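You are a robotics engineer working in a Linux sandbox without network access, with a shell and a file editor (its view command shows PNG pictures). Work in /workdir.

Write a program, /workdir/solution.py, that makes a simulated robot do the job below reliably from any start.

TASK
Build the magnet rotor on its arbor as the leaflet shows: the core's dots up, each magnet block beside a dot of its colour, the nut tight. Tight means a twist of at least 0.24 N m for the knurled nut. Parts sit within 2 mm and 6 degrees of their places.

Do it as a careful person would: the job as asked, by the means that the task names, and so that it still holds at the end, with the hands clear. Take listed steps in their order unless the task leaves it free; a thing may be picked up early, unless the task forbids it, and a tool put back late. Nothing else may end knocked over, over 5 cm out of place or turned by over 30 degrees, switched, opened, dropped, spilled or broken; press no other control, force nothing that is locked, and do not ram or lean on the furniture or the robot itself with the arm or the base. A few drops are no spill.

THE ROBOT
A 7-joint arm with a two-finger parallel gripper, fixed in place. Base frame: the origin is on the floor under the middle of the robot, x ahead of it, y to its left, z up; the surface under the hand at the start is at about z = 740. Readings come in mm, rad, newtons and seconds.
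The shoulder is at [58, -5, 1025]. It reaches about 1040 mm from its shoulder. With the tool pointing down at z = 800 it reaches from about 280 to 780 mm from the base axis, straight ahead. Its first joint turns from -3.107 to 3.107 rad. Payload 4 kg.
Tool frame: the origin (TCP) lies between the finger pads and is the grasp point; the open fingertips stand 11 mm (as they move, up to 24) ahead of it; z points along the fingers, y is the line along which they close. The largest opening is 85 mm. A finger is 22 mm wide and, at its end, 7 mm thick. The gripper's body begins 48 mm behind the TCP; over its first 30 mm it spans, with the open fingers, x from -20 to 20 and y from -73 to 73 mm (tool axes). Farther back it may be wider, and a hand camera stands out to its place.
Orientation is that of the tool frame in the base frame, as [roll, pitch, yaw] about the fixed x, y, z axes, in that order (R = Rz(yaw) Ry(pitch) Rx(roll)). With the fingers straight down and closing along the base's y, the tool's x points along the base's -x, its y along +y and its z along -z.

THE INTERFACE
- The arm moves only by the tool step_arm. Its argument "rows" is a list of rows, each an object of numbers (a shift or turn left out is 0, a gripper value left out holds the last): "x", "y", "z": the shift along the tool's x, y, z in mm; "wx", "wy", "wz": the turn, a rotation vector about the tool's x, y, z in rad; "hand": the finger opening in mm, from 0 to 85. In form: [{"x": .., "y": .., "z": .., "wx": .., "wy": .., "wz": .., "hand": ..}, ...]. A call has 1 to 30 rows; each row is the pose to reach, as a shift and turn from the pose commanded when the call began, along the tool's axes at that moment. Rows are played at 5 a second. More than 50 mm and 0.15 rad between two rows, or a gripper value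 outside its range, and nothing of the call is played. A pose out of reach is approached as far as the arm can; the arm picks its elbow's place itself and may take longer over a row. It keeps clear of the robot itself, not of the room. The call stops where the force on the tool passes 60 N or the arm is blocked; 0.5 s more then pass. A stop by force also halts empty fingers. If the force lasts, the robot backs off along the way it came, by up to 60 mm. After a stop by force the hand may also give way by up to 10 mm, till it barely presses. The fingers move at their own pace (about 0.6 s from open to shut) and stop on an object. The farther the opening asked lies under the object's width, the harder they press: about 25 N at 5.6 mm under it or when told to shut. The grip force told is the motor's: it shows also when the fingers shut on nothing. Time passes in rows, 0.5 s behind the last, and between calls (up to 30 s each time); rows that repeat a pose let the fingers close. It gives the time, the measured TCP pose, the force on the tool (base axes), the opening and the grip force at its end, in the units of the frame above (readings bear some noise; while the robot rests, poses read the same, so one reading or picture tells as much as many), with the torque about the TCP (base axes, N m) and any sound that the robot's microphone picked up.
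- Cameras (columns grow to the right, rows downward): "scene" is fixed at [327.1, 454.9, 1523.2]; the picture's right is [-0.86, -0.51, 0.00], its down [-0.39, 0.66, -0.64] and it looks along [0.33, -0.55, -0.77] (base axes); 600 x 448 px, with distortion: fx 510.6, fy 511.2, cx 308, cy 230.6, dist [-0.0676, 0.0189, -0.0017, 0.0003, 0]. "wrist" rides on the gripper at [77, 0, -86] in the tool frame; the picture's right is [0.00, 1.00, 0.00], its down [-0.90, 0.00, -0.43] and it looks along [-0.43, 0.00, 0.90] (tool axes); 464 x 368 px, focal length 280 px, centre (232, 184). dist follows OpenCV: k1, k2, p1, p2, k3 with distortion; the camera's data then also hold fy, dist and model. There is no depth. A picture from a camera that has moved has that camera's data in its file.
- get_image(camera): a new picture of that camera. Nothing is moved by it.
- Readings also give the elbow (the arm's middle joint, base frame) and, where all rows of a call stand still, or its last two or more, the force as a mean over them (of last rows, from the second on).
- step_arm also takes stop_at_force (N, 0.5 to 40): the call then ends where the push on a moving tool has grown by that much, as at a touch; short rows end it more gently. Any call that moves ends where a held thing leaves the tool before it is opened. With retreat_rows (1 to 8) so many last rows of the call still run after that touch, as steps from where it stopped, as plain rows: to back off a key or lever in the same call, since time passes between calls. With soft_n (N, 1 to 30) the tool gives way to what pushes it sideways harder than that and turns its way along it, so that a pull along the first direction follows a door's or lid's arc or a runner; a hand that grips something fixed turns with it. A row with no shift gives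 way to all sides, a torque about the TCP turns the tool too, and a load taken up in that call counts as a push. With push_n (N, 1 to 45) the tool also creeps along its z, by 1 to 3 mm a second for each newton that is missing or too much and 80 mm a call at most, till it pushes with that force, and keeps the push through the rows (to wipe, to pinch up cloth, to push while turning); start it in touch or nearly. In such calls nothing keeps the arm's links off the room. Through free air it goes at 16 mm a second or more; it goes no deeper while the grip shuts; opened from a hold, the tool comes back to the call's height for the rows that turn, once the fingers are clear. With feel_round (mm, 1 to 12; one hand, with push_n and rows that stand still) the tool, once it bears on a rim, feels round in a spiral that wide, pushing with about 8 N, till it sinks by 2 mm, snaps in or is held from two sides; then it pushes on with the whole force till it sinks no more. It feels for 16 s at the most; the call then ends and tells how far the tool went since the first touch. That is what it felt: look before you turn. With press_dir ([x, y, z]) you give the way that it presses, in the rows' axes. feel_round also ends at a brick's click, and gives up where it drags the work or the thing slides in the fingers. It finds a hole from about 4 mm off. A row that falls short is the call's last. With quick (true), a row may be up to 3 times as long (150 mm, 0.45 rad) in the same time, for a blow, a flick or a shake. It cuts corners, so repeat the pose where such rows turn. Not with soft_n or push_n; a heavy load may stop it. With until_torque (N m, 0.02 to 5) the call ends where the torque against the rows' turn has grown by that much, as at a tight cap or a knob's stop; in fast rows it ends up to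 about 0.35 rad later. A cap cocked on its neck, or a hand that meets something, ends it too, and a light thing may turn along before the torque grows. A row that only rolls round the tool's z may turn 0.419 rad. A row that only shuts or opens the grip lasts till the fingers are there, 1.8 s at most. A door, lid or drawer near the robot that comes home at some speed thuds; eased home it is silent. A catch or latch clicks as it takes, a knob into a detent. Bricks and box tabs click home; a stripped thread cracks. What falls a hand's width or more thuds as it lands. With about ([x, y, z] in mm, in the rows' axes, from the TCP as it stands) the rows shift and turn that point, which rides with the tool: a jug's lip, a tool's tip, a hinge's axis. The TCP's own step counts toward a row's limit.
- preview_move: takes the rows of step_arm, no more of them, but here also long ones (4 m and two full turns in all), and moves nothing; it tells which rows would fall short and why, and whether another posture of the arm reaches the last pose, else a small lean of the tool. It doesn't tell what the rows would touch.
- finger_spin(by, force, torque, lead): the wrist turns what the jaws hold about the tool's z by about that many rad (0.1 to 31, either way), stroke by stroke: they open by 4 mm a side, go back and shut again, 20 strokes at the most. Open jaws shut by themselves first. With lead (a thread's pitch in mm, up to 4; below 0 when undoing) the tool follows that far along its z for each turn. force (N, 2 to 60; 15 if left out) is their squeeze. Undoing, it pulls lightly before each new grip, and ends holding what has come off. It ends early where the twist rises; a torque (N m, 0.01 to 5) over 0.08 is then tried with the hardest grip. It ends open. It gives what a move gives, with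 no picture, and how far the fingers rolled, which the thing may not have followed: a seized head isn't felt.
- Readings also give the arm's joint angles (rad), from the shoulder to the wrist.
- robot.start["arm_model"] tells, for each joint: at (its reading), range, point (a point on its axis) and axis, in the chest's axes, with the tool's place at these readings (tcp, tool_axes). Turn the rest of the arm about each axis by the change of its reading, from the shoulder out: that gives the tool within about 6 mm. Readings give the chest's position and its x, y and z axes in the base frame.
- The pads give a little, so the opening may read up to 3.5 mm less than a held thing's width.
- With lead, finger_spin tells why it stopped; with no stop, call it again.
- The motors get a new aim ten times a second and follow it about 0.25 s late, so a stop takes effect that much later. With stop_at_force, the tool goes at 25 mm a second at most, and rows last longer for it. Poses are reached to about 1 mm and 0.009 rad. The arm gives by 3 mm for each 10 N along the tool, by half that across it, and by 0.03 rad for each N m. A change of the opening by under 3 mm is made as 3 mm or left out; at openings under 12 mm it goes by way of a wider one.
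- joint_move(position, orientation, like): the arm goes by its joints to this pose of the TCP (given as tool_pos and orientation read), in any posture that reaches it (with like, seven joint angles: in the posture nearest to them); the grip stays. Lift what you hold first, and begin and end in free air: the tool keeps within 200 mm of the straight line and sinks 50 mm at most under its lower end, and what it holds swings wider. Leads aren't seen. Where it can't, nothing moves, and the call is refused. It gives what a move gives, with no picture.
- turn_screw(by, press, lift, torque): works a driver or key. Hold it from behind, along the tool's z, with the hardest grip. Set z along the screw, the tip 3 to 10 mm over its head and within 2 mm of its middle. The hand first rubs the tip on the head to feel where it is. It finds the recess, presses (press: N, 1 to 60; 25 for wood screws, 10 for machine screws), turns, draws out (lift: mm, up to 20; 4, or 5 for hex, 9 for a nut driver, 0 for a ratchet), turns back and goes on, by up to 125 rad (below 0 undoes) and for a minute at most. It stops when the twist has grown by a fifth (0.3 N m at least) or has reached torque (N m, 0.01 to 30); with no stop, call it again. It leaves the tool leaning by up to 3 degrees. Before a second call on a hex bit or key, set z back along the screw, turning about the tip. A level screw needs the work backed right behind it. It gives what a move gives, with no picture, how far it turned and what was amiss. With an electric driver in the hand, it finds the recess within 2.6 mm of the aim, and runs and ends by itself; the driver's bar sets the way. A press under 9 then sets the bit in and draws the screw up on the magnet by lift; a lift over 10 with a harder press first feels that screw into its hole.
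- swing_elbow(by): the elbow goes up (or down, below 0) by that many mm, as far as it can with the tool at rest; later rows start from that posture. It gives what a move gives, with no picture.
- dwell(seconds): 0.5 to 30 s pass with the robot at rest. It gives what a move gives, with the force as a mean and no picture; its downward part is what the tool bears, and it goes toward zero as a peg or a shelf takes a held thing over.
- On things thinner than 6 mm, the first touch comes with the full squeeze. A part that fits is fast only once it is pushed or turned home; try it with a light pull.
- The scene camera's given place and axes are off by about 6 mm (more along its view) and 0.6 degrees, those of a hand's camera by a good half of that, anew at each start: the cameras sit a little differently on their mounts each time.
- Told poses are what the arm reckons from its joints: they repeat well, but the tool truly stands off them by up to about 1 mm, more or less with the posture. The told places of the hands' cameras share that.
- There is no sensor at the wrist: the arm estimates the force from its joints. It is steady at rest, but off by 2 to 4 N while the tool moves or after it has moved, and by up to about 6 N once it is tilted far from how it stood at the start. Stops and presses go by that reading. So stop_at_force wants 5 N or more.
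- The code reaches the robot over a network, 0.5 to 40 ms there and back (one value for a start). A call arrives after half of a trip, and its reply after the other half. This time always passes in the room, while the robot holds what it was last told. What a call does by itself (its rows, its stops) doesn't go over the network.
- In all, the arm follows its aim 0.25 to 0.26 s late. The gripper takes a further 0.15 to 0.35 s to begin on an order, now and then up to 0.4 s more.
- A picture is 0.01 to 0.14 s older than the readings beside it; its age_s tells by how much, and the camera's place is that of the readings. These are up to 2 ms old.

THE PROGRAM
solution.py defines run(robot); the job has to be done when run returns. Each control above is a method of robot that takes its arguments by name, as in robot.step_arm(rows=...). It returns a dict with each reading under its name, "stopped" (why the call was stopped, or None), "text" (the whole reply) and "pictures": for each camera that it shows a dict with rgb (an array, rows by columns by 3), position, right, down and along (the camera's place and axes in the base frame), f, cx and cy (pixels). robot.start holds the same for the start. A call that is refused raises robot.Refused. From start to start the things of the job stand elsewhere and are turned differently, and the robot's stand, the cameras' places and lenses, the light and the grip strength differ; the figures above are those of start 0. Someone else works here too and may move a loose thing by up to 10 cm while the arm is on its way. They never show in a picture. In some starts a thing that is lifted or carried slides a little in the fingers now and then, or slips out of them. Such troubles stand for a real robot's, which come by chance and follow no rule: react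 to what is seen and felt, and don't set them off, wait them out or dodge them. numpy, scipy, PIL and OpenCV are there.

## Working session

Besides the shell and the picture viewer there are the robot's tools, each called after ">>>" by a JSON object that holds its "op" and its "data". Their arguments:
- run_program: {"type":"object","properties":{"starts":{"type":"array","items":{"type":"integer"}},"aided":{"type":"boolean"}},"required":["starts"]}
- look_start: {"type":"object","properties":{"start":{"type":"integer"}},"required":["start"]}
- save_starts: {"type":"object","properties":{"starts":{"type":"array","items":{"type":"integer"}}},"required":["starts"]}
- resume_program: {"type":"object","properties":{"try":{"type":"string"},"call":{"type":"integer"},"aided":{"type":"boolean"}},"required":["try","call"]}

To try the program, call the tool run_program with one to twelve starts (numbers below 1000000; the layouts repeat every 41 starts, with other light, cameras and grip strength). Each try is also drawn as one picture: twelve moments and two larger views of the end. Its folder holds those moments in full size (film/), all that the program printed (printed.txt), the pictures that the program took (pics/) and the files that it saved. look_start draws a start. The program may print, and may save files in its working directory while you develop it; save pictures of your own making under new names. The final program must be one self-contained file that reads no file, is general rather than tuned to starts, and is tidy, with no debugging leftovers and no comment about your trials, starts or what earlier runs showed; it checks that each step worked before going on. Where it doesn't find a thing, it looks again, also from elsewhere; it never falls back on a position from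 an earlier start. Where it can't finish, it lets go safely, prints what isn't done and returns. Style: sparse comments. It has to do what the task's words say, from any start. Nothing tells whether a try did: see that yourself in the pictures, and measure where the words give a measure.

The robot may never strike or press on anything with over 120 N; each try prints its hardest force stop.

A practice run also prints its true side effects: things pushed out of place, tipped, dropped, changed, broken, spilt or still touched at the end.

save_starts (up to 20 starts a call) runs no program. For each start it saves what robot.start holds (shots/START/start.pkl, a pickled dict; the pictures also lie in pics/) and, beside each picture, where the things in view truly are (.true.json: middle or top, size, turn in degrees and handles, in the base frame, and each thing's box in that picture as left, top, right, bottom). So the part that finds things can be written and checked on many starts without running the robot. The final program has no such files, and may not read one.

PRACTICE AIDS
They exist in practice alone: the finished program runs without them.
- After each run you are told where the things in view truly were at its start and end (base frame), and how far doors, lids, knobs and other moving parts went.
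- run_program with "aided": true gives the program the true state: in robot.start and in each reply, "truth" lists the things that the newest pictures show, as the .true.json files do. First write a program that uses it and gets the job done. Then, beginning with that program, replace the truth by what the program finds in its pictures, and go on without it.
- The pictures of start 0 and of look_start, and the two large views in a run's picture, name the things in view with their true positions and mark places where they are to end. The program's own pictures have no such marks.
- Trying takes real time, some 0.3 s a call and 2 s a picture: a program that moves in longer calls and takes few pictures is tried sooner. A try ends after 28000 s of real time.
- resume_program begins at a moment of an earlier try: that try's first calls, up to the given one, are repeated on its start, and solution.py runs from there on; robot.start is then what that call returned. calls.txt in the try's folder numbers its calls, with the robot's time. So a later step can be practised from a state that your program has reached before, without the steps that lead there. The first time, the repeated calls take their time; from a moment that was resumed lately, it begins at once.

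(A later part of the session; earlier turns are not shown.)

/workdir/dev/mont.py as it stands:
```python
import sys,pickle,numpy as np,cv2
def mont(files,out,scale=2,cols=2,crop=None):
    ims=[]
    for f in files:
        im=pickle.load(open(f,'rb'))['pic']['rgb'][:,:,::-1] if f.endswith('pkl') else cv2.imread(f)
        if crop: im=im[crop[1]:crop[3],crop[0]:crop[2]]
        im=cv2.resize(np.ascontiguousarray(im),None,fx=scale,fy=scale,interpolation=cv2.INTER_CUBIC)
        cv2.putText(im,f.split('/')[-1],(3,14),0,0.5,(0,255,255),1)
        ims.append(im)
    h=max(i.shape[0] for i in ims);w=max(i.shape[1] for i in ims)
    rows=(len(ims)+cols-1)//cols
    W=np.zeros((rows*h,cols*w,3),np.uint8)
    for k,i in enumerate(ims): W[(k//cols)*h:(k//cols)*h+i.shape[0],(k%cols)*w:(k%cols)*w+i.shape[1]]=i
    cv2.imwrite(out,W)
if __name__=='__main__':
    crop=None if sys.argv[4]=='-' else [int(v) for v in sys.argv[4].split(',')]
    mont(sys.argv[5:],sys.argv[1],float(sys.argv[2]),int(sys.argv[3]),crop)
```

```bash
cd /workdir; d=$(ls -d runs/* | tail -1); echo $d; cut -c1-600 $d/printed.txt
```

```text
runs/005_start4
a_far [578.    0.  964.9] [ 0.6  0.1 -0.8] [-0.001  0.002 -0.002] [0.2, 1.4, 1.1] [-0.592, 0.941, -1.356, 1.333, 0.909, 1.543, 2.48]
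a_0 [625.3   0.  875.6] [0.  0.1 0.4] [-0.001  0.    -0.002] [0.0, -0.6, 1.2] [-0.517, 1.098, -1.258, 1.279, 1.025, 1.438, 2.491]
a_1 [626.7  -3.4 875.6] [-0.   0.8  0.2] [ 0.002 -0.002 -0.084] [-1.1, 0.5, 1.2] [-0.506, 1.459, -1.881, 1.276, 1.552, 1.895, 3.065]
a_2 [630.   -4.7 875.6] [-3.2  2.1  0.5] [ 0.003 -0.001 -0.854] [-1.1, 0.6, 1.3] [-0.506, 1.457, -1.88, 1.276, 1.55, 1.895, 3.065]
a_3 [633.3  -3.3 875.6] [-6.5  0.7  0.5] [ 0.003  0.    -1.644] [-1.2, 0.4, 1.3] [-0.506, 1.457, -1.88, 1.276, 1.55, 1.895, 3.065]
a_4 [634.7  -0.  875.6] [-7.9 -2.6  0.5] [ 3.000e-03  2.000e-03 -2.424e+00] [-1.2, 0.5, 1.2] [-0.506, 1.457, -1.88, 1.276, 1.55, 1.895, 3.065]
a_5 [633.3   3.3 875.6] [-0.9 -0.  -0.2] [-0.001 -0.001 -0.006] [0.9, -1.2, 0.0] [-0.515, 1.197, -1.421, 1.248, 1.173, 1.555, 0.08]
a_6 [630.    4.7 875.6] [ 0.4 -0.2  0.2] [-0.004  0.002 -0.001] [0.3, -0.9, 0.5] [-0.517, 1.246, -1.508, 1.251, 1.244, 1.618, 0.836]
a_7 [626.7   3.3 875.6] [ 0.1 -0.1 -0.2] [ 0.004 -0.001  0.002] [1.1, 0.4, 1.4] [-0.531, 1.288, -1.588, 1.272, 1.302, 1.665, 1.602]
at_0 [629.9 -32.3 859.4] [-0.4 -0.2  0.3] [0.003 0.001 0.001] [-0.7, -0.5, -0.7] [-0.771, 1.433, -1.669, 1.201, 1.079, 1.515, 1.108]
at_1 [630.1  28.9 861.1] [ 0.3  0.7 -0. ] [-0.003  0.001 -0.001] [-0.8, -0.4, 0.3] [-0.154, 1.203, -1.201, 1.182, 1.388, 1.798, 0.661]
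at_2 [630.1  37.7 877. ] [ 0.  -1.   0.3] [ 0.002  0.    -0.002] [-0.2, 1.5, 1.1] [-0.204, 1.173, -1.26, 1.183, 1.335, 1.766, 0.689]
at_3 [ 6.751e+02 -1.000e-01  8.728e+02] [-16.4  14.1   1.2] [ 0.027 -0.033  0.581] [-2.5, 0.9, 0.8] [0.103, 1.33, -0.185, 0.168, 0.382, 2.065, 0.508]
at_4 [5.977e+02 1.000e-01 8.494e+02] [-0.3 -0.3  0.2] [ 0.003 -0.001  0.006] [0.4, -0.4, 1.6] [-0.213, 0.574, -0.29, 1.953, 0.686, 0.237, -0.63]
at_5 [630.   -4.7 885.6] [0.  0.2 0. ] [-0.005 -0.001 -0.004] [-0.2, 0.1, -0.6] [-0.033, 0.754, -0.051, 1.271, 0.044, 1.119, -1.599]
at_6 [630.  -28.9 861.1] [-0.4 -0.6 -0.4] [ 0.003 -0.001 -0.   ] [0.7, -1.9, 1.1] [-0.445, 0.909, -0.286, 1.21, -0.283, 1.187, -1.194]
at_7 [625.5  -1.4 885.6] [0.5 0.9 0.3] [0.    0.005 0.002] [0.1, 0.1, 0.6] [0.147, 0.752, 0.284, 1.29, -0.211, 1.134, -2.684]
at_8 [595.3  -3.5 857.9] [-0.7 -0.5 -0.3] [ 0.002 -0.002 -0.002] [1.9, -0.8, 2.2] [-0.288, 0.552, -0.305, 2.11, -0.553, -0.113, -2.4]
at_9 [625.5  -1.4 885.6] [0.5 0.5 0.2] [-0.006 -0.004  0.004] [0.2, -1.6, -0.4] [0.215, 0.759, 0.405, 1.304, -0.298, 1.134, -2.623]
t: 39.0
tool_pos: [626.0, -0.9, 885.8]
orientation: [-3.135, 0.002, -2.838]
wrist_force: [0.2, -1.6, -0.4]
moment: [0.23, 0.04, 0.09]
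finger_gap: 85.2
grip_force: 0.0
joint angles: [0.215, 0.759, 0.405, 1.304, -0.298, 1.134, -2.623]
elbow: [345.9, 55.9, 1328.0]
joints allow a turn about the tool's z of: [0.873, -6.283]
chest position: [-0.1, 0.0, 1024.8]
chest axes: [[1.0, 0.0, 0.0], [0.0, 1.0, 0.0], [0.0, 0.0, 1.0]]
x0.3 [626.0, -1.0, 885.5] [-3.136, 0.002, -2.838] F [0.0, -1.6, -0.3] [0.21, 0.03, 0.11] gap 85.2 0.1 
x0.3 [625.1, -1.6, 885.3] [-3.136, 0.002, -2.839] F [0.4, -1.3, -0.3] [0.1, 0.08, -0.01] gap 85.2 0.2 
x0.3 [625.2, -1.5, 885.4] [-3.136, 0.002, -2.838] F [0.4, -1.4, -0.3] [0.12, 0.08, 0.02] gap 85.2 0.1 
x0.3 [625.2, -1.5, 885.4] [-3.136, 0.002, -2.838] F [0.5, -1.3, -0.3] [0.11, 0.09, 0.03] gap 85.2 0.0 
x-0.3 [625.2, -1.5, 885.4] [-3.136, 0.002, -2.838] F [0.5, -1.4, -0.1] [0.11, 0.09, 0.0] gap 85.2 0.0 
x-0.3 [625.2, -1.5, 885.4] [-3.136, 0.002, -2.839] F [0.4, -1.5, -0.2] [0.13, 0.08, 0.02] gap 85.2 0.0 
x-0.3 [625.2, -1.5, 885.4] [-3.136, 0.002, -2.839] F [0.5, -1.3, -0.1] [0.12, 0.09, 0.0] gap 85.2 0.0 
x-0.3 [626.1, -1.1, 885.6] [-3.136, 0.002, -2.838] F [0.5, -2.0, -0.1] [0.08, 0.09, 0.14] gap 85.2 0.1 
x1 [625.1, -1.5, 885.4] [-3.136, 0.002, -2.839] F [1.0, -1.2, 0.1] [0.02, 0.16, 0.13] gap 85.2 0.0 
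x-1 [626.0, -1.0, 885.7] [-3.136, 0.002, -2.838] F [0.8, -0.7, -0.6] [-0.14, 0.1, 0.21] gap 85.2 0.0 
y0.3 [625.9, -1.1, 885.6] [-3.136, 0.002, -2.839] F [0.8, -0.7, -0.6] [-0.16, 0.09, 0.18] gap 85.2 0.1 
y0.3 [625.6, 0.2, 885.3] [-3.136, 0.002, -2.838] F [0.4, -1.0, -0.1] [-0.02, 0.07, 0.15] gap 85.2 0.0 
y0.3 [625.6, -0.0, 885.4] [-3.136, 0.002, -2.839] F [0.6, -0.8, -0.1] [-0.06, 0.1, 0.13] gap 85.2 0.1 
y-0.3 [625.6, -0.0, 885.4] [-3.136, 0.002, -2.838] F [0.6, -0.9, 0.0] [-0.04, 0.1, 0.14] gap 85.2 0.1 
y-0.3 [625.6, -0.0, 885.4] [-3.136, 0.002, -2.838] F [0.6, -0.9, 0.0] [-0.04, 0.1, 0.15] gap 85.2 0.0 
y-0.3 [626.0, -1.2, 885.7] [-3.136, 0.002, -2.839] F [0.9, -1.2, 0.3] [0.02, 0.16, -0.04] gap 85.2 0.1 
y1 [625.3, -0.0, 885.5] [-3.136, 0.002, -2.838] F [0.6, -1.9, 1.0] [0.19, 0.11, -0.05] gap 85.2 0.1 
y-1 [625.9, -1.2, 885.6] [-3.136, 0.002, -2.839] F [0.1, -1.8, 0.8] [0.2, 0.18, 0.01] gap 85.2 0.0 
wz0.005 [625.9, -1.0, 885.4] [-3.137, 0.002, -2.847] F [0.2, -1.2, 0.8] [0.03, 0.19, -0.01] gap 85.2 0.0 
wz0.005 [625.9, -1.2, 885.4] [-3.137, 0.002, -2.848] F [0.2, -1.3, 0.7] [0.02, 0.18, -0.03] gap 85.2 0.1 
wz0.005 [625.9, -1.0, 885.5] [-3.136, 0.002, -2.858] F [0.9, -1.2, 0.7] [0.03, 0.27, -0.05] gap 85.2 0.1 
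wz-0.005 [625.8, -1.2, 885.2] [-3.136, 0.002, -2.846] F [0.4, -0.8, 1.3] [-0.07, 0.31, 0.08] gap 85.2 0.0 
wz-0.005 [625.9, -1.2, 885.4] [-3.136, 0.002, -2.848] F [0.4, -0.8, 1.1] [-0.04, 0.31, 0.07] gap 85.2 0.1 
wz-0.005 [625.8, -1.3, 885.3] [-3.136, 0.002, -2.84] F [0.0, -0.9, 0.7] [-0.05, 0.26, -0.02] gap 85.2 0.0 
wy0.005 [626.1, -1.0, 885.9] [-3.134, -0.007, -2.838] F [0.0, 0.0, 1.7] [-0.09, 0.11, 0.08] gap 85.2 0.1 
wy0.005 [625.9, -1.2, 885.4] [-3.134, -0.007, -2.839] F [-0.1, 0.1, 1.7] [-0.12, 0.09, 0.09] gap 85.2 0.0 
wy-0.005 [625.9, -1.2, 885.5] [-3.134, -0.007, -2.839] F [0.0, 0.1, 1.7] [-0.11, 0.11, 0.09] gap 85.2 0.0 
wy-0.005 [625.7, -1.4, 885.3] [-3.137, 0.002, -2.84] F [0.3, 0.2, 1.5] [-0.13, 0.26, 0.12] gap 85.2 0.0 
t_far [601.3 180.4 908.8] [0.1 0.9 0.4] [-0.002  0.005 -0.001] [-1.4, 0.3, 2.2] [0.501, 0.744, 0.351, 1.236, -0.251, 1.21, -2.688]
t_0 [630.  191.  854.6] [ 0.5 -0.1 -0.1] [ 0.003 -0.002  0.003] [-0.7, 0.1, 0.8] [0.361, 0.853, 0.087, 1.168, -0.077, 1.119, -1.84]
t_1 [639.  200.  854.6] [-0.1 -0.1 -0.2] [-0.003  0.002 -0.002] [1.0, -0.7, 1.7] [0.215, 0.906, -0.26, 1.093, 0.223, 1.171, -0.469]
t_2 [592.5 177.  809.4] [ 0.2 -0.5  0.3] [-0.001 -0.007 -0.003] [1.1, 0.5, 1.8] [0.168, 0.85, -0.279, 1.389, 0.265, 0.932, -0.518]
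t_3 [572.6 177.1 799.4] [-0.3  0.5  0.4] [0.003 0.004 0.007] [0.6, 0.6, -0.6] [0.55, 0.679, 0.171, 1.948, 0.517, 0.141, -0.932]
t_4 [605.  189.5 809.4] [ 0.3  0.  -1.1] [ 0.003 -0.002 -0.003] [-0.7, -0.7, 2.9] [0.435, 0.864, 0.195, 1.328, -0.183, 0.965, -1.775]
t_5 [605.  155.1 881.7] [-0.2 -0.2  0.9] [-0.    -0.001 -0.001] [0.3, 1.0, 0.4] [0.389, 0.749, 0.215, 1.297, -0.162, 1.112, -1.731]
h70 [604.8, 155.0, 882.6] [-3.141, 0.0, -1.573] F [0.2, 1.0, 0.4] [-0.19, -0.04, -0.05] gap 70.0 0.2 
h55 [604.8, 155.0, 882.6] [-3.141, 0.0, -1.573] F [0.3, 0.9, 0.4] [-0.21, -0.03, -0.05] gap 55.2 0.0 
h30 [604.8, 155.0, 882.6] [-3.141, 0.0, -1.573] F [0.3, 1.0, 0.3] [-0.17, -0.02, -0.05] gap 30.0 0.1 
h20 [604.8, 155.0, 882.6] [-3.141, 0.0, -1.573] F [0.2, 1.0, 0.4] [-0.19, -0.04, -0.07] gap 20.0 0.0 
h14 [604.8, 155.0, 882.6] [-3.141, 0.0, -1.573] F [0.2, 0.9, 0.2] [-0.18, -0.02, -0.04] gap 14.0 0.1 
h0 [604.8, 155.0, 882.6] [-3.141, 0.0, -1.573] F [0.4, 0.9, 0.4] [-0.19, -0.02, -0.06] gap 0.0 31.8 
h85 [604.8, 155.0, 882.6] [-3.141, 0.0, -1.573] F [0.3, 1.0, 0.4] [-0.19, -0.01, -0.03] gap 85.2 0.0 
{'stopped': None, 'text': 'every row is in reach', 'every row is in reach': '', 'pictures': {}}
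{'stopped': None, 'text': 'every row is in reach', 'every row is in reach': '', 'pictures': {}}
```

```bash
cd /workdir/runs/005_start4; python3 ../../dev/mont.py /workdir/pics/a.png 3.2 3 140,60,330,300 a_0.pkl a_5.pkl at_4.pkl at_1.pkl at_6.pkl at_8.pkl; python3 ../../dev/mont.py /workdir/pics/b.png 1.3 3 - t_0.pkl t_2.pkl t_3.pkl h55.pkl h14.pkl h0.pkl
```

```text
(no output)
```

View /workdir/pics/a.png

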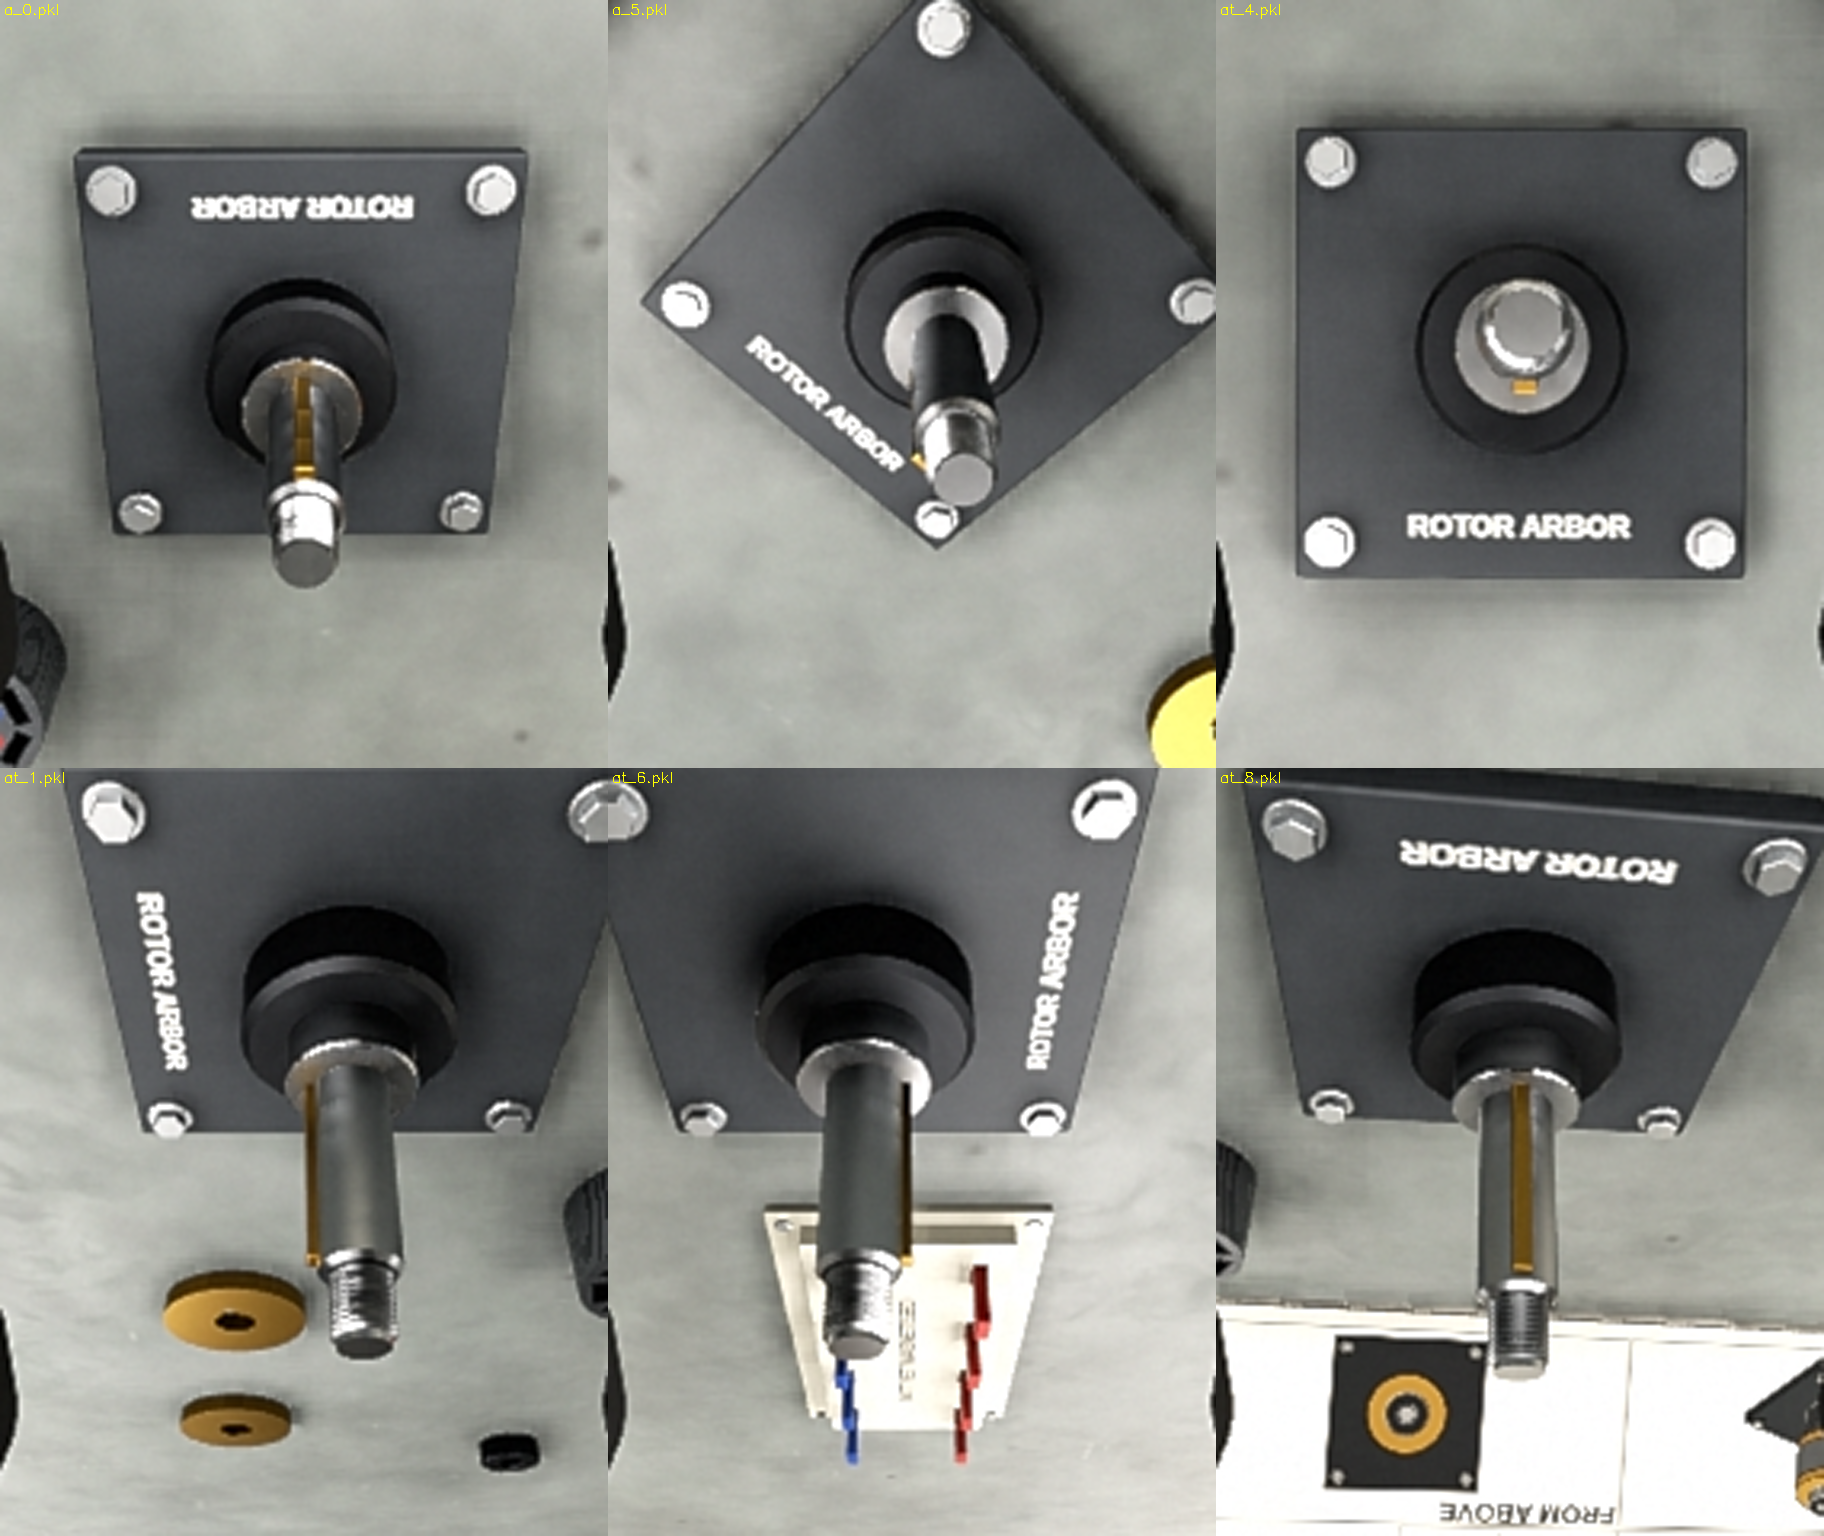

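View /workdir/pics/b.png

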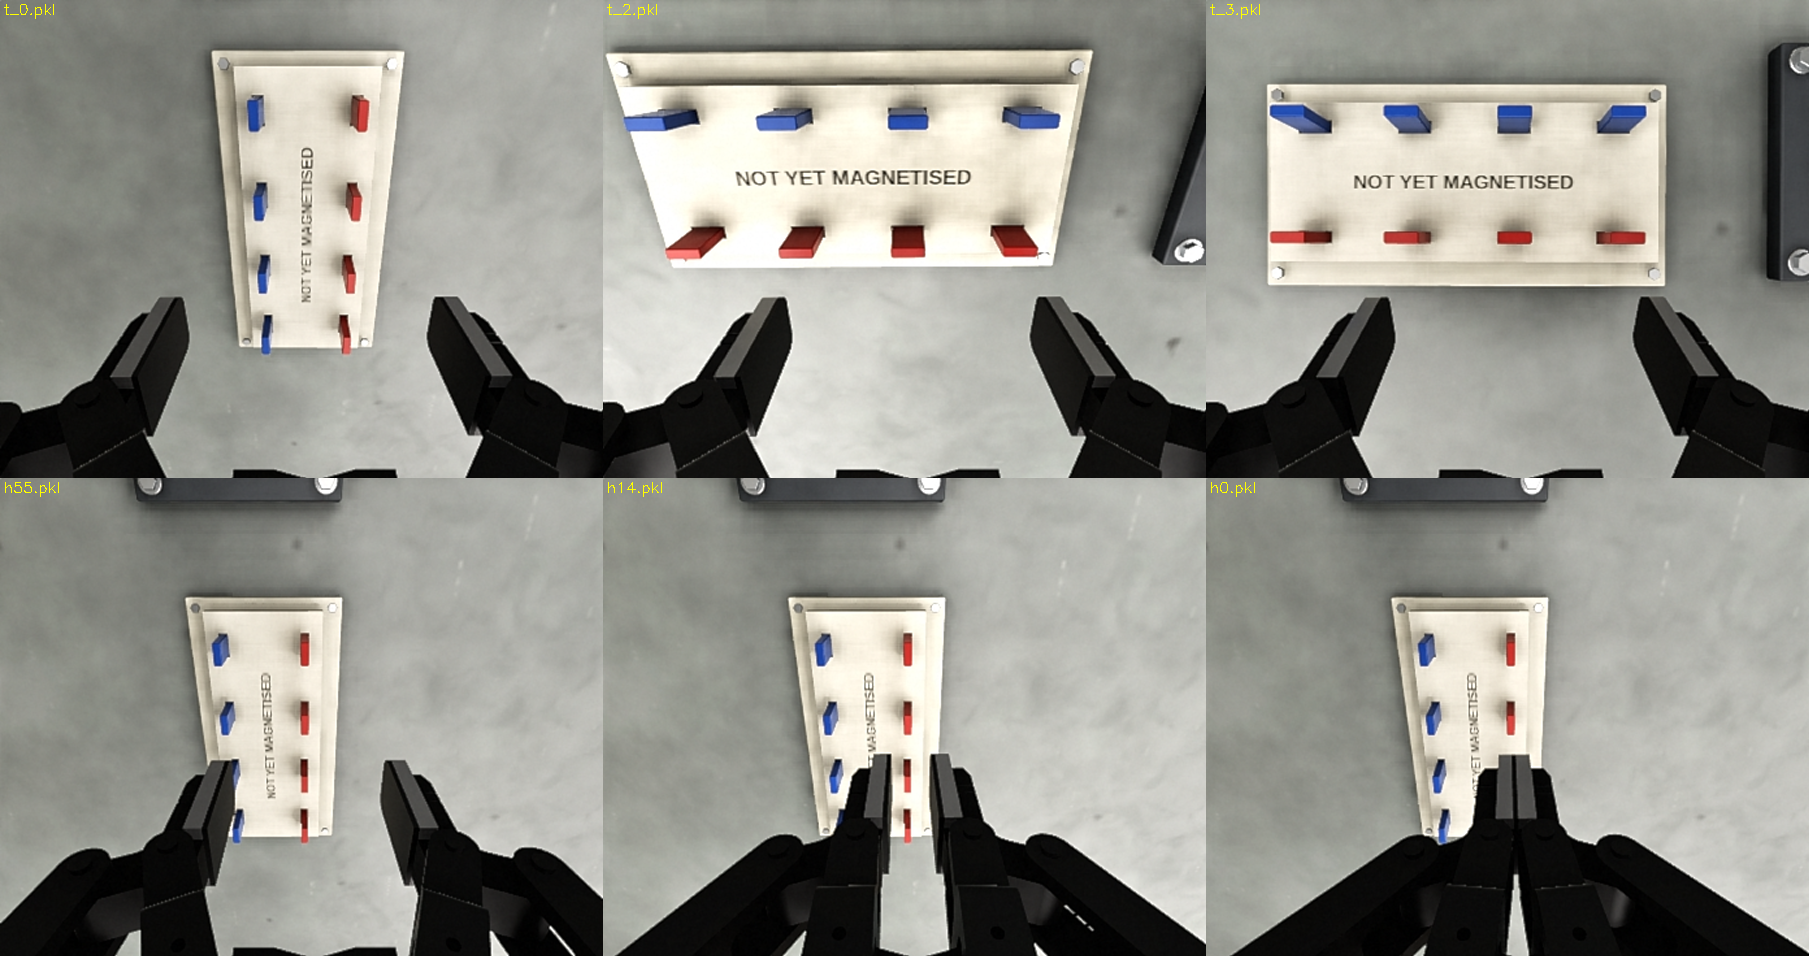

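```bash
cd /workdir; python3 - <<'E'
import pickle,glob,numpy as np
from scipy.spatial.transform import Rotation as Rot
np.set_printoptions(suppress=True,precision=4,linewidth=150)
for f in sorted(glob.glob('runs/005_start4/*.pkl'))[:24:2]:
    d=pickle.load(open(f,'rb')); p=d['pic']
    if 'dist' in p: continue
    R=Rot.from_euler('xyz',d['orientation']).as_matrix()
    C=np.c_[p['right'],p['down'],p['along']]
    print(f[16:],R.T@(p['position']-d['tool_pos']),Rot.from_matrix(R.T@C).as_euler('xyz',degrees=True),p['f'],p['age_s'])
print(d['o'])
for s in range(0,40,4):
    d=pickle.load(open(f'shots/{s}/start.pkl','rb')); p=d['pictures']['wrist']
    R=Rot.from_euler('xyz',d['orientation']).as_matrix()
    C=np.c_[p['right'],p['down'],p['along']]
    print(s,R.T@(p['position']-d['tool_pos']),Rot.from_matrix(R.T@C).as_euler('xyz',degrees=True),p['f'],p['cx'],p['cy'],p['rgb'].shape,d['joint angles'], d['pictures']['scene']['f'],d['pictures']['scene']['rgb'].shape)
E
```

```text
a_0.pkl [ 76.0005   0.2281 -85.8002] [-25.6016   0.0687  89.955 ] 279.5 0.044
a_2.pkl [ 75.9231  -0.2589 -85.4283] [-25.6184  -0.0736  90.0077] 279.5 0.024
a_4.pkl [ 75.9234  -0.2589 -85.3283] [-25.6209  -0.065   90.0088] 279.5 0.022
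a_6.pkl [ 77.2625   0.9689 -85.7114] [-25.393    0.062   89.9188] 279.5 0.043
a_far.pkl [ 75.8721   0.5288 -85.4488] [-25.6136   0.1091  89.9607] 279.5 0.036
at_1.pkl [ 77.495    0.8576 -85.8975] [-25.4287   0.0792  90.0185] 279.5 0.043
at_3.pkl [ 78.0042   0.1677 -86.4394] [-25.3261   0.0057  89.9548] 279.5 0.046
at_5.pkl [ 76.4229  -0.9459 -85.1184] [-25.4629  -0.0699  89.9933] 279.5 0.034
at_7.pkl [ 75.8988   0.2596 -85.6213] [-25.5781  -0.0131  89.8968] 279.5 0.045
at_9.pkl [ 75.6203   0.0206 -85.5534] [-25.5209   0.0003  89.9992] 279.5 0.027
h14.pkl [ 76.4983  -0.9193 -85.5995] [-25.5324  -0.0302  89.9338] 279.5 0.023
h30.pkl [ 76.4983  -0.9193 -85.5995] [-25.5299  -0.0302  89.9338] 279.5 0.017
{'stopped': None, 'text': 'taken', 'taken': ''}
0 [ 77.4004   0.9328 -85.2016] [-25.4479  -0.0442  89.8818] 279.5 232.0 184.0 (368, 464, 3) [-0.305, 0.447, 0.501, 1.312, -0.209, 1.435, -2.347] 510.6 (448, 600, 3)
4 [ 75.9009   0.4285 -85.4003] [-25.6144   0.0878  89.9606] 279.5 232.0 184.0 (368, 464, 3) [-0.724, 0.668, -1.595, 1.468, 0.672, 1.665, 2.339] 527.0 (448, 600, 3)
8 [ 76.6056   1.4595 -85.2994] [-25.5426   0.0043  90.023 ] 279.5 232.0 184.0 (368, 464, 3) [-0.482, 0.435, -1.218, 1.419, 0.407, 1.564, 2.431] 567.5 (448, 600, 3)
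12 [ 75.7997  -0.4086 -85.6008] [-25.5939  -0.0577  89.9947] 279.5 232.0 184.0 (368, 464, 3) [0.581, 0.454, -0.127, 1.243, 0.056, 1.445, 2.438] 566.8 (448, 600, 3)
16 [ 77.3323   0.7867 -85.6552] [-25.5126  -0.0093  89.9669] 279.5 232.0 184.0 (368, 464, 3) [1.885, -0.532, 1.208, 1.627, 0.501, 1.702, 2.482] 551.7 (448, 600, 3)
20 [ 77.8978   1.1187 -85.0046] [-25.5246   0.0188  89.9855] 279.5 232.0 184.0 (368, 464, 3) [-0.401, 0.463, 0.401, 1.299, -0.176, 1.414, -2.347] 567.5 (448, 600, 3)
24 [ 78.0713   0.2045 -85.5438] [-25.5804  -0.001   90.0316] 279.5 232.0 184.0 (368, 464, 3) [1.016, 0.255, 0.143, 1.382, -0.038, 1.508, 2.265] 544.1 (448, 600, 3)
28 [ 78.0003  -0.7176 -85.4004] [-25.5222  -0.0861  89.966 ] 279.5 232.0 184.0 (368, 464, 3) [-0.126, 0.22, 0.428, 1.398, -0.091, 1.541, -2.594] 539.8 (448, 600, 3)
32 [ 75.6995  -0.8954 -85.1995] [-25.4683   0.0501  89.9809] 279.5 232.0 184.0 (368, 464, 3) [-0.267, 0.269, 0.464, 1.408, -0.12, 1.492, -2.416] 567.5 (448, 600, 3)
36 [ 76.8993   1.0949 -85.5007] [-25.453   -0.0076  90.0105] 279.5 232.0 184.0 (368, 464, 3) [-0.077, 0.356, -0.785, 1.429, 0.25, 1.459, 2.436] 496.1 (448, 600, 3)
```

```bash
cd /workdir; cat > dev/geo.py <<'E'
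import pickle,glob,numpy as np,cv2
from scipy.spatial.transform import Rotation as Rot
from scipy.optimize import least_squares
from scipy.ndimage import map_coordinates, gaussian_filter
np.set_printoptions(suppress=True,precision=3,linewidth=170)
MR=np.array([[0,1,0],[-0.9026,0,-0.4305],[-0.4305,0,0.9026]]).T
class V:
    def __init__(s,f):
        d=pickle.load(open(f,'rb')); p=d['pic']; s.d=d; s.name=f
        s.rgb=p['rgb']; s.f=p['f']; s.c=np.array([p['cx'],p['cy']])
        s.C0=np.array(p['position']); s.R0=Rot.from_matrix(np.c_[p['right'],p['down'],p['along']]).as_matrix()
        s.tp=np.array(d['tool_pos']); s.tR=Rot.from_euler('xyz',d['orientation']).as_matrix()
        s.C,s.R=s.C0,s.R0
        s.g=s.rgb.astype(np.float32).mean(2)
    def cal(s,x,mode='cam'):
        if mode=='cam': C,R=s.C0,s.R0
        elif mode=='mix': R=s.R0; C=s.tp+R@MR.T@[77,0,-86]
        else: R=s.tR@MR; C=s.tp+s.tR@[77,0,-86]
        s.C=C+R@x[:3]; s.R=R@Rot.from_rotvec(x[3:6]).as_matrix()
        if len(x)>6: s.f=279.5+x[6]
        return s
    def proj(s,P):
        q=(np.asarray(P,float)-s.C)@s.R
        return q[...,:2]/q[...,2:]*s.f+s.c
    def ray(s,uv):
        uv=np.asarray(uv,float)
        return np.concatenate([(uv-s.c)/s.f,np.ones(uv.shape[:-1]+(1,))],-1)@s.R.T
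    def back(s,uv,z):
        r=s.ray(uv); return s.C+r*((z-s.C[2])/r[...,2:])
def circ(c,r,n=48):
    a=np.linspace(0,2*np.pi,n+1); return np.c_[c[0]+r*np.cos(a),c[1]+r*np.sin(a),np.full(n+1,c[2])]
def draw(v,lines,crop,sc):
    im=cv2.resize(np.ascontiguousarray(v.rgb[crop[1]:crop[3],crop[0]:crop[2],::-1]),None,fx=sc,fy=sc,interpolation=cv2.INTER_CUBIC)
    for L in lines:
        uv=((v.proj(L)-crop[:2]+0.5)*sc-0.5)
        cv2.polylines(im,[np.round(uv*16).astype(np.int32)],False,(0,255,0),1,cv2.LINE_AA,4)
    return im
E
python3 - <<'E'
import sys; sys.path.insert(0,'dev')
from geo import *
vs=[V(f) for f in sorted(glob.glob('runs/005_start4/*.pkl')) if 'scene' not in f]
A=np.concatenate([np.c_[v.tR,np.eye(3)] for v in vs]); b=np.concatenate([v.C0-v.tp for v in vs])
x=np.linalg.lstsq(A,b,rcond=None)[0]; print(x); r=(b-A@x).reshape(-1,3); print(r.std(0))
for v,q in zip(vs,r): print(v.name[16:],q,Rot.from_matrix(v.R0@(v.tR@MR).T).as_rotvec())
E
```

```text
[ 76.85   -0.012 -86.232   0.922   0.399  -0.683]
[0.108 0.095 0.165]
a_0.pkl [-0.073 -0.161  0.251] [ 0.001 -0.002  0.001]
a_1.pkl [ 0.041 -0.075 -0.218] [ 0.001 -0.002  0.   ]
a_2.pkl [-0.059  0.025 -0.118] [ 0.    -0.002 -0.   ]
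a_3.pkl [-0.059  0.025 -0.118] [ 0.    -0.002 -0.   ]
a_4.pkl [-0.059  0.025 -0.218] [ 0.001 -0.002 -0.   ]
a_5.pkl [ 0.257  0.14  -0.149] [-0.    -0.002 -0.001]
a_6.pkl [0.059 0.008 0.159] [ 0.002 -0.001  0.001]
a_7.pkl [-0.071 -0.283 -0.102] [ 0.001 -0.001  0.   ]
a_far.pkl [ 0.055  0.14  -0.102] [ 0.002 -0.002  0.001]
at_0.pkl [ 0.18   0.033 -0.067] [ 0.001 -0.002  0.   ]
at_1.pkl [-0.053  0.002  0.078] [ 0.001 -0.001  0.   ]
at_2.pkl [-0.142 -0.062  0.276] [ 0.    -0.001  0.001]
at_3.pkl [0.115 0.073 0.352] [ 0.002 -0.002  0.001]
at_4.pkl [-0.213 -0.098  0.099] [-0.    -0.002  0.001]
at_5.pkl [ 0.015  0.018 -0.432] [-0.001 -0.001  0.   ]
at_6.pkl [ 0.126  0.101 -0.122] [ 0.001 -0.001  0.001]
at_7.pkl [-0.098  0.143  0.068] [ 0.    -0.001  0.002]
at_8.pkl [0.002 0.179 0.23 ] [ 0.001 -0.001  0.001]
at_9.pkl [ 0.244 -0.004  0.007] [ 0. -0.  0.]
h0.pkl [-0.013 -0.049  0.051] [ 0.001 -0.001  0.001]
h14.pkl [-0.013 -0.049  0.051] [ 0.001 -0.001  0.001]
h20.pkl [-0.013 -0.049  0.051] [ 0.001 -0.001  0.001]
h30.pkl [-0.013 -0.049  0.051] [ 0.001 -0.001  0.001]
h55.pkl [-0.013 -0.049  0.051] [ 0.001 -0.001  0.001]
h70.pkl [-0.013 -0.049  0.051] [ 0.001 -0.001  0.001]
h85.pkl [-0.013 -0.049  0.051] [ 0.001 -0.001  0.001]
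t_0.pkl [ 0.065 -0.09   0.082] [ 0.001 -0.002  0.001]
t_1.pkl [ 0.155  0.174 -0.295] [-0.    -0.002  0.   ]
t_2.pkl [-0.166  0.02   0.115] [ 0.001 -0.002  0.001]
t_3.pkl [-0.067  0.067 -0.136] [-0.    -0.003 -0.001]
t_4.pkl [ 0.028  0.009 -0.118] [ 0.002 -0.002  0.002]
t_5.pkl [-0.013 -0.049  0.051] [ 0.001 -0.001  0.001]
t_far.pkl [-0.175 -0.016  0.068] [ 0.001 -0.001  0.001]
```

```bash
cd /workdir; cat > dev/fit1.py <<'E'
import sys; sys.path.insert(0,'dev')
from geo import *
from scipy import ndimage as ni
names='a_far a_0 a_1 a_5 a_6 a_7 at_0 at_1 at_2 at_3 at_4 at_5 at_6 at_7 at_8 at_9'.split()
vs=[V(f'runs/005_start4/{n}.pkl') for n in names]
# washer centroids
obs=[]
for i,v in enumerate(vs):
    lab,n=ni.label(ni.binary_fill_holes(v.g>115))
    for k,(sx,sy) in enumerate([(1,1),(1,-1),(-1,1),(-1,-1)]):
        uv=v.proj([630+43*sx,43*sy,751])
        print(v.name[16:],k,uv.round(0),end=' | ') if k==0 else None
ims=[]
for v in [vs[i] for i in (1,3,10,7,12,14)]:
    L=[np.array([[580,-50,748],[680,-50,748],[680,50,748],[580,50,748],[580,-50,748.]])]+[circ([630+42*sx,42*sy,749],5.5) for sx in(1,-1) for sy in (1,-1)]
    L+=[circ([630,0,764],22),circ([630,0,780],13),circ([630,0,825],7.5),circ([630,0,842],6)]
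    ims.append(draw(v,L,np.array([140,60,330,300]),3.2))
cv2.imwrite('pics/a.png',np.vstack([np.hstack(ims[:3]),np.hstack(ims[3:])]))
E
python3 dev/fit1.py >/dev/null
```

```text
(no output)
```

View /workdir/pics/a.png

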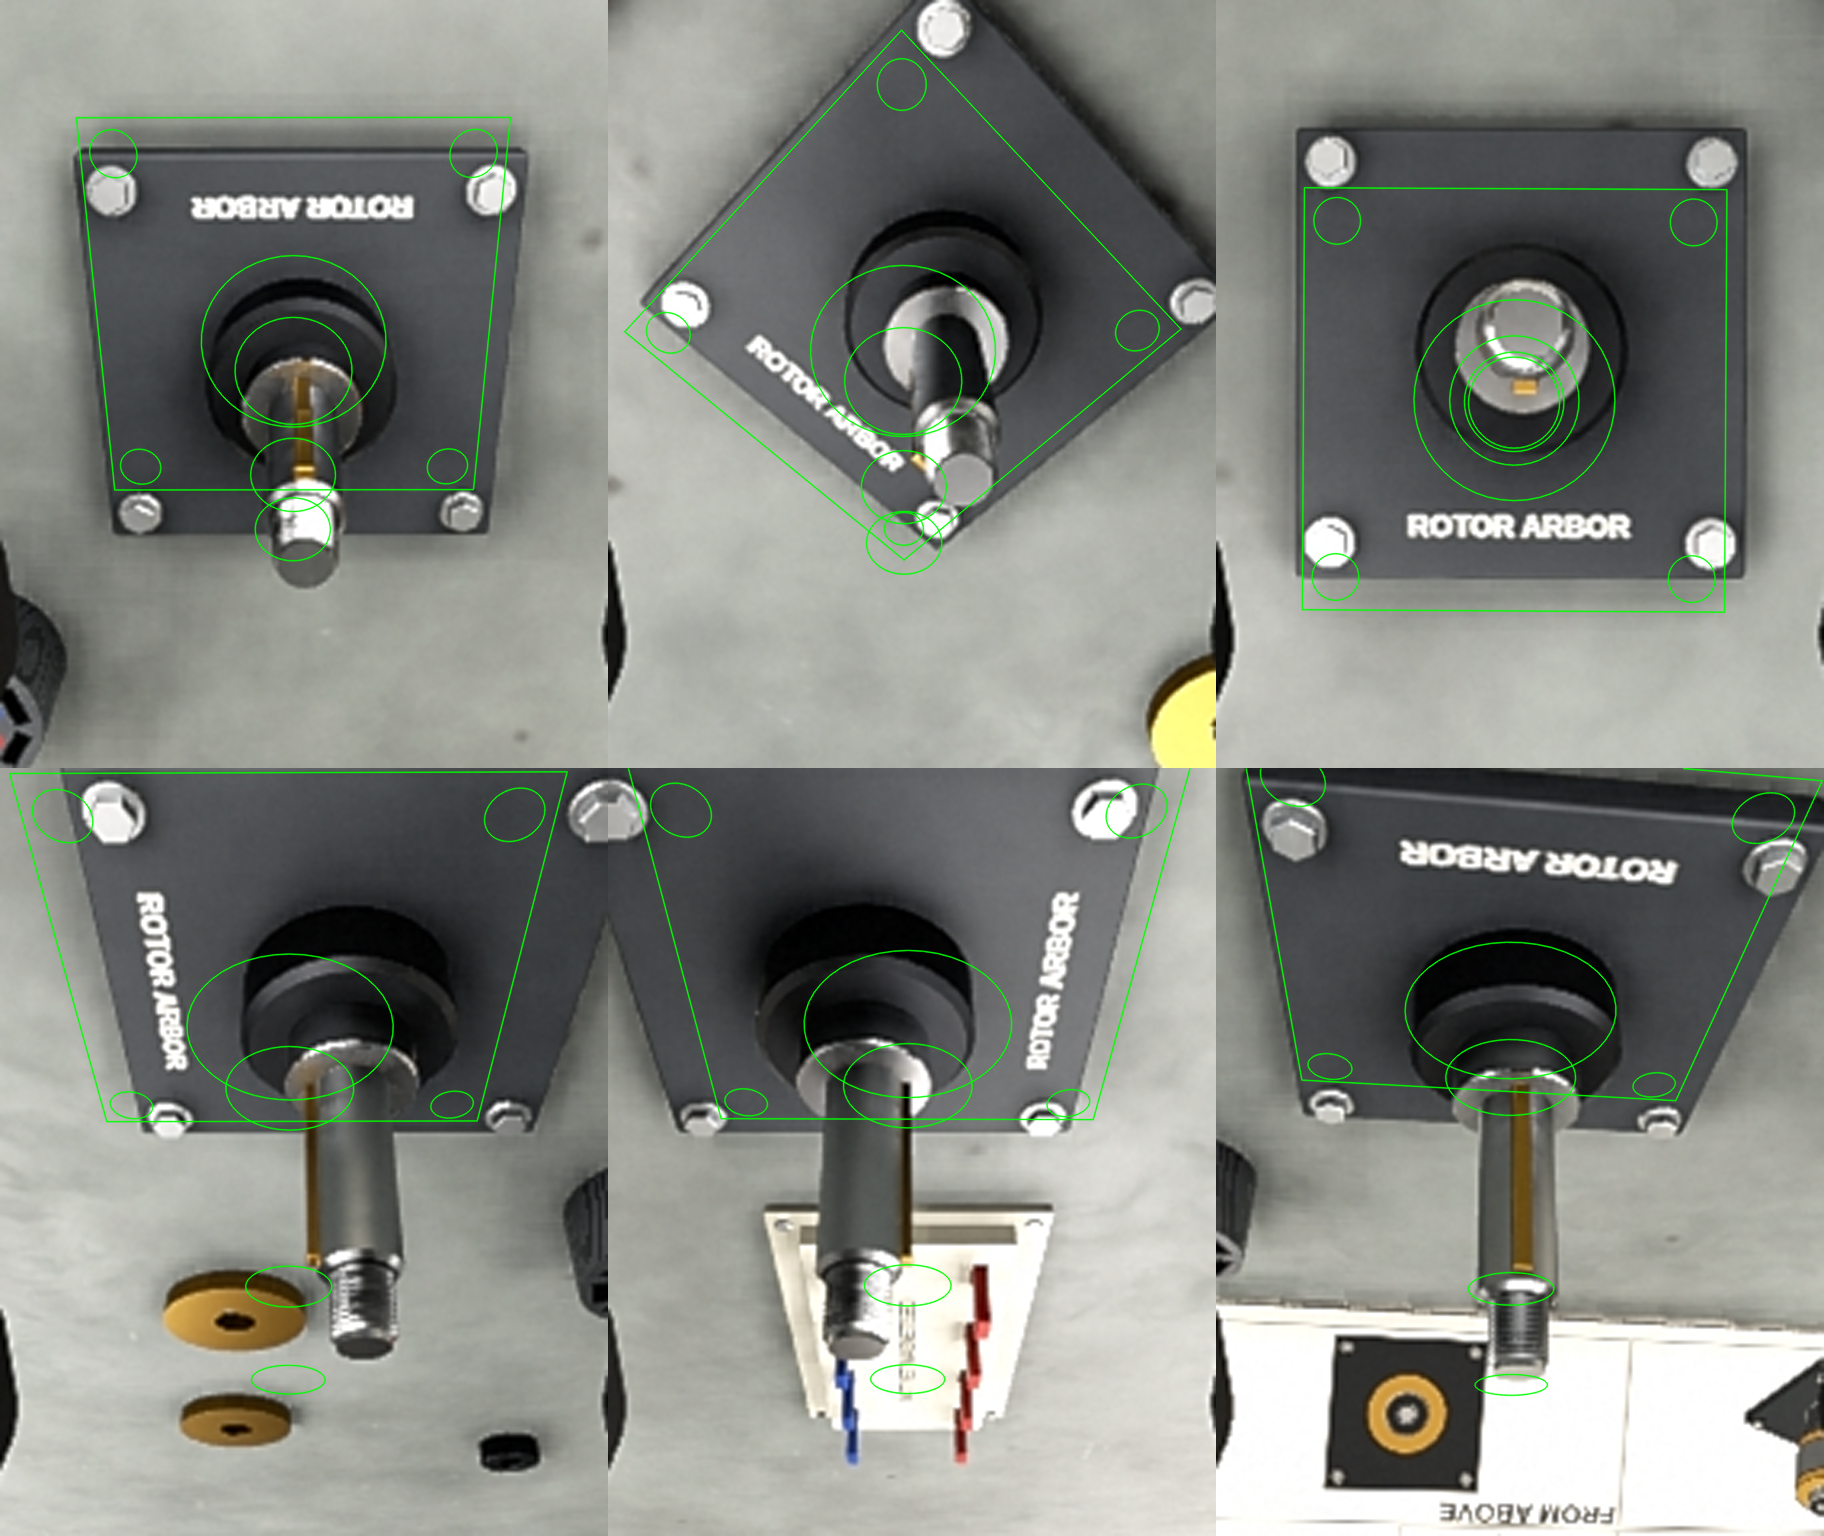

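```bash
cd /workdir; cat > dev/fit1.py <<'E'
import sys; sys.path.insert(0,'dev')
from geo import *
from scipy import ndimage as ni
names='a_far a_0 a_1 a_5 a_6 a_7 at_0 at_1 at_2 at_3 at_4 at_5 at_6 at_7 at_8 at_9'.split()
vs=[V(f'runs/005_start4/{n}.pkl') for n in names]
def edges(v,P,T,w,pol=0,img=None):
    img=v.g if img is None else img
    uv=v.proj(P); t=v.proj(P+0.1*T)-uv; t/=np.linalg.norm(t,axis=1,keepdims=True); n=np.c_[t[:,1],-t[:,0]]
    s=np.arange(-w-1,w+1.01,0.25)
    pr=sum(map_coordinates(img,[(uv[:,1]+k*t[:,1])[:,None]+n[:,1:]*s,(uv[:,0]+k*t[:,0])[:,None]+n[:,:1]*s],order=3,mode='nearest') for k in(-0.7,0,0.7))/3
    g=ni.gaussian_filter1d(pr,2,axis=1,order=1)*4
    g=np.abs(g) if pol==0 else g*pol
    k=g[:,4:-4].argmax(1)+4; i=np.arange(len(k))
    a,b,c=g[i,k-1],g[i,k],g[i,k+1]
    off=s[k]+0.25*0.5*(a-c)/np.minimum(a-2*b+c,-1e-6)
    ok=(b>=a)&(b>=c)&(b>6)&(uv>6).all(1)&(uv<[458,362]).all(1)
    return uv+n*off[:,None],n,ok,b
def model(g,v):
    cx,cy,zt,yaw,hw,wb,wr,wz=g
    P=[];T=[];pol=[]
    Rz=Rot.from_rotvec([0,0,yaw]).as_matrix()
    for k in range(4):
        Rk=Rz@Rot.from_rotvec([0,0,k*np.pi/2]).as_matrix()
        s=np.linspace(-40,40,17)
        p=np.c_[np.full(17,hw),s,np.zeros(17)]@Rk.T+[cx,cy,zt]
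        far=(v.C0-[cx,cy,zt])@Rk[:,0]<48
        P.append(p);T.append(np.tile(Rk[:,1],(17,1)));pol.append(np.full(17,1 if far else 0))
        a=np.linspace(0,2*np.pi,20,endpoint=False)
        c=Rk@[wb,wb,wz]+[cx,cy,zt]
        d=np.c_[np.cos(a),np.sin(a),0*a]
        view=(v.C0-c); view/=np.linalg.norm(view)
        P.append(c+wr*d);T.append(np.c_[-np.sin(a),np.cos(a),0*a]);pol.append(np.where(np.abs(d@view)<0.25,-1,0))
    return np.concatenate(P),np.concatenate(T),np.concatenate(pol)
if __name__=='__main__':
  for mode in('cam','mix','tool'):
    x=np.r_[np.zeros(7),640,0,750,0,50,42.5,5.5,1]
    for w in (7,5,3,2,1.5,1.5):
        obs=[]
        for v in vs:
            v.cal(x[:7],mode); P,T,pol=model(x[7:],v)
            q1,n,ok1,_=edges(v,P,T,w,-1); q2,n,ok2,_=edges(v,P,T,w,1)
            q=np.where(pol[:,None]>0,q1,q2); ok=np.where(pol>0,ok1,ok2)&(pol!=0)
            obs.append((q,n,ok))
        def res(x):
            r=[]
            for v,(q,n,ok) in zip(vs,obs):
                v.cal(x[:7],mode); P,T,pol=model(x[7:],v)
                r.append(((v.proj(P)-q)*n).sum(1)[ok])
            return np.concatenate(r+[x[:3]/3*.3,x[3:6]/.006*.3,x[6:7]/3*.3])
        s=least_squares(res,x,loss='cauchy',f_scale=w/6,x_scale=np.r_[1,1,1,.005,.005,.005,1,1,1,1,.01,1,1,1,1]); x=s.x
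    print(mode,x,np.median(abs(s.fun))*1.48,len(s.fun))
    if mode=='cam': np.save('dev/cal4.npy',x)
E
python3 dev/fit1.py
```

```text
cam [ -2.501   0.712  -6.488   0.002   0.003   0.001   0.96  641.101   0.258 748.537   0.002  54.805  45.832   5.963   1.964] 0.22687900520677157 1317
mix [ -2.528   0.735  -6.155   0.001   0.003  -0.001   1.199 640.041  -0.176 749.355   0.003  54.614  45.683   5.936   1.894] 0.20417729036195506 1317
tool [ -2.775   0.238  -6.165  -0.001   0.005  -0.001   0.707 639.872  -0.256 749.433   0.004  54.646  45.77    5.955   1.616] 0.23226374702710817 1319
```

```bash
cd /workdir; cat > dev/ov2.py <<'E'
import sys; sys.path.insert(0,'dev')
from geo import *
x=np.load('dev/cal4.npy')
A=np.array([x[7],x[8],x[9]-10+0.2])
# orthographic side view through the axis plane
ims=[]
for n in ('at_1','at_6','at_8','at_2'):
    v=V(f'runs/005_start4/{n}.pkl').cal(x[:7])
    d=v.C-A; d[2]=0; d/=np.linalg.norm(d); r=np.array([-d[1],d[0],0])
    S=10
    u,z=np.meshgrid(np.arange(-22,22,1/S),np.arange(110,20,-1/S))
    uv=v.proj(A+u[...,None]*r+z[...,None]*np.array([0,0,1.])).astype(np.float32)
    im=cv2.remap(np.ascontiguousarray(v.rgb[:,:,::-1]),uv[...,0],uv[...,1],cv2.INTER_CUBIC)
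    for zz in range(25,110,5):
        y=int((110-zz)*S); cv2.line(im,(0,y),(60,y),(0,255,0),1); cv2.line(im,(380,y),(440,y),(0,255,0),1); cv2.putText(im,str(zz),(0,y-2),0,.45,(0,0,255),1)
    for uu in range(-20,21,2):
        cv2.line(im,(int((uu+22)*S),0),(int((uu+22)*S),30 if uu%10==0 else 15),(0,255,0),1)
    ims.append(im)
cv2.imwrite('pics/a.png',np.hstack(ims))
E
python3 dev/ov2.py
```

```text
(no output)
```

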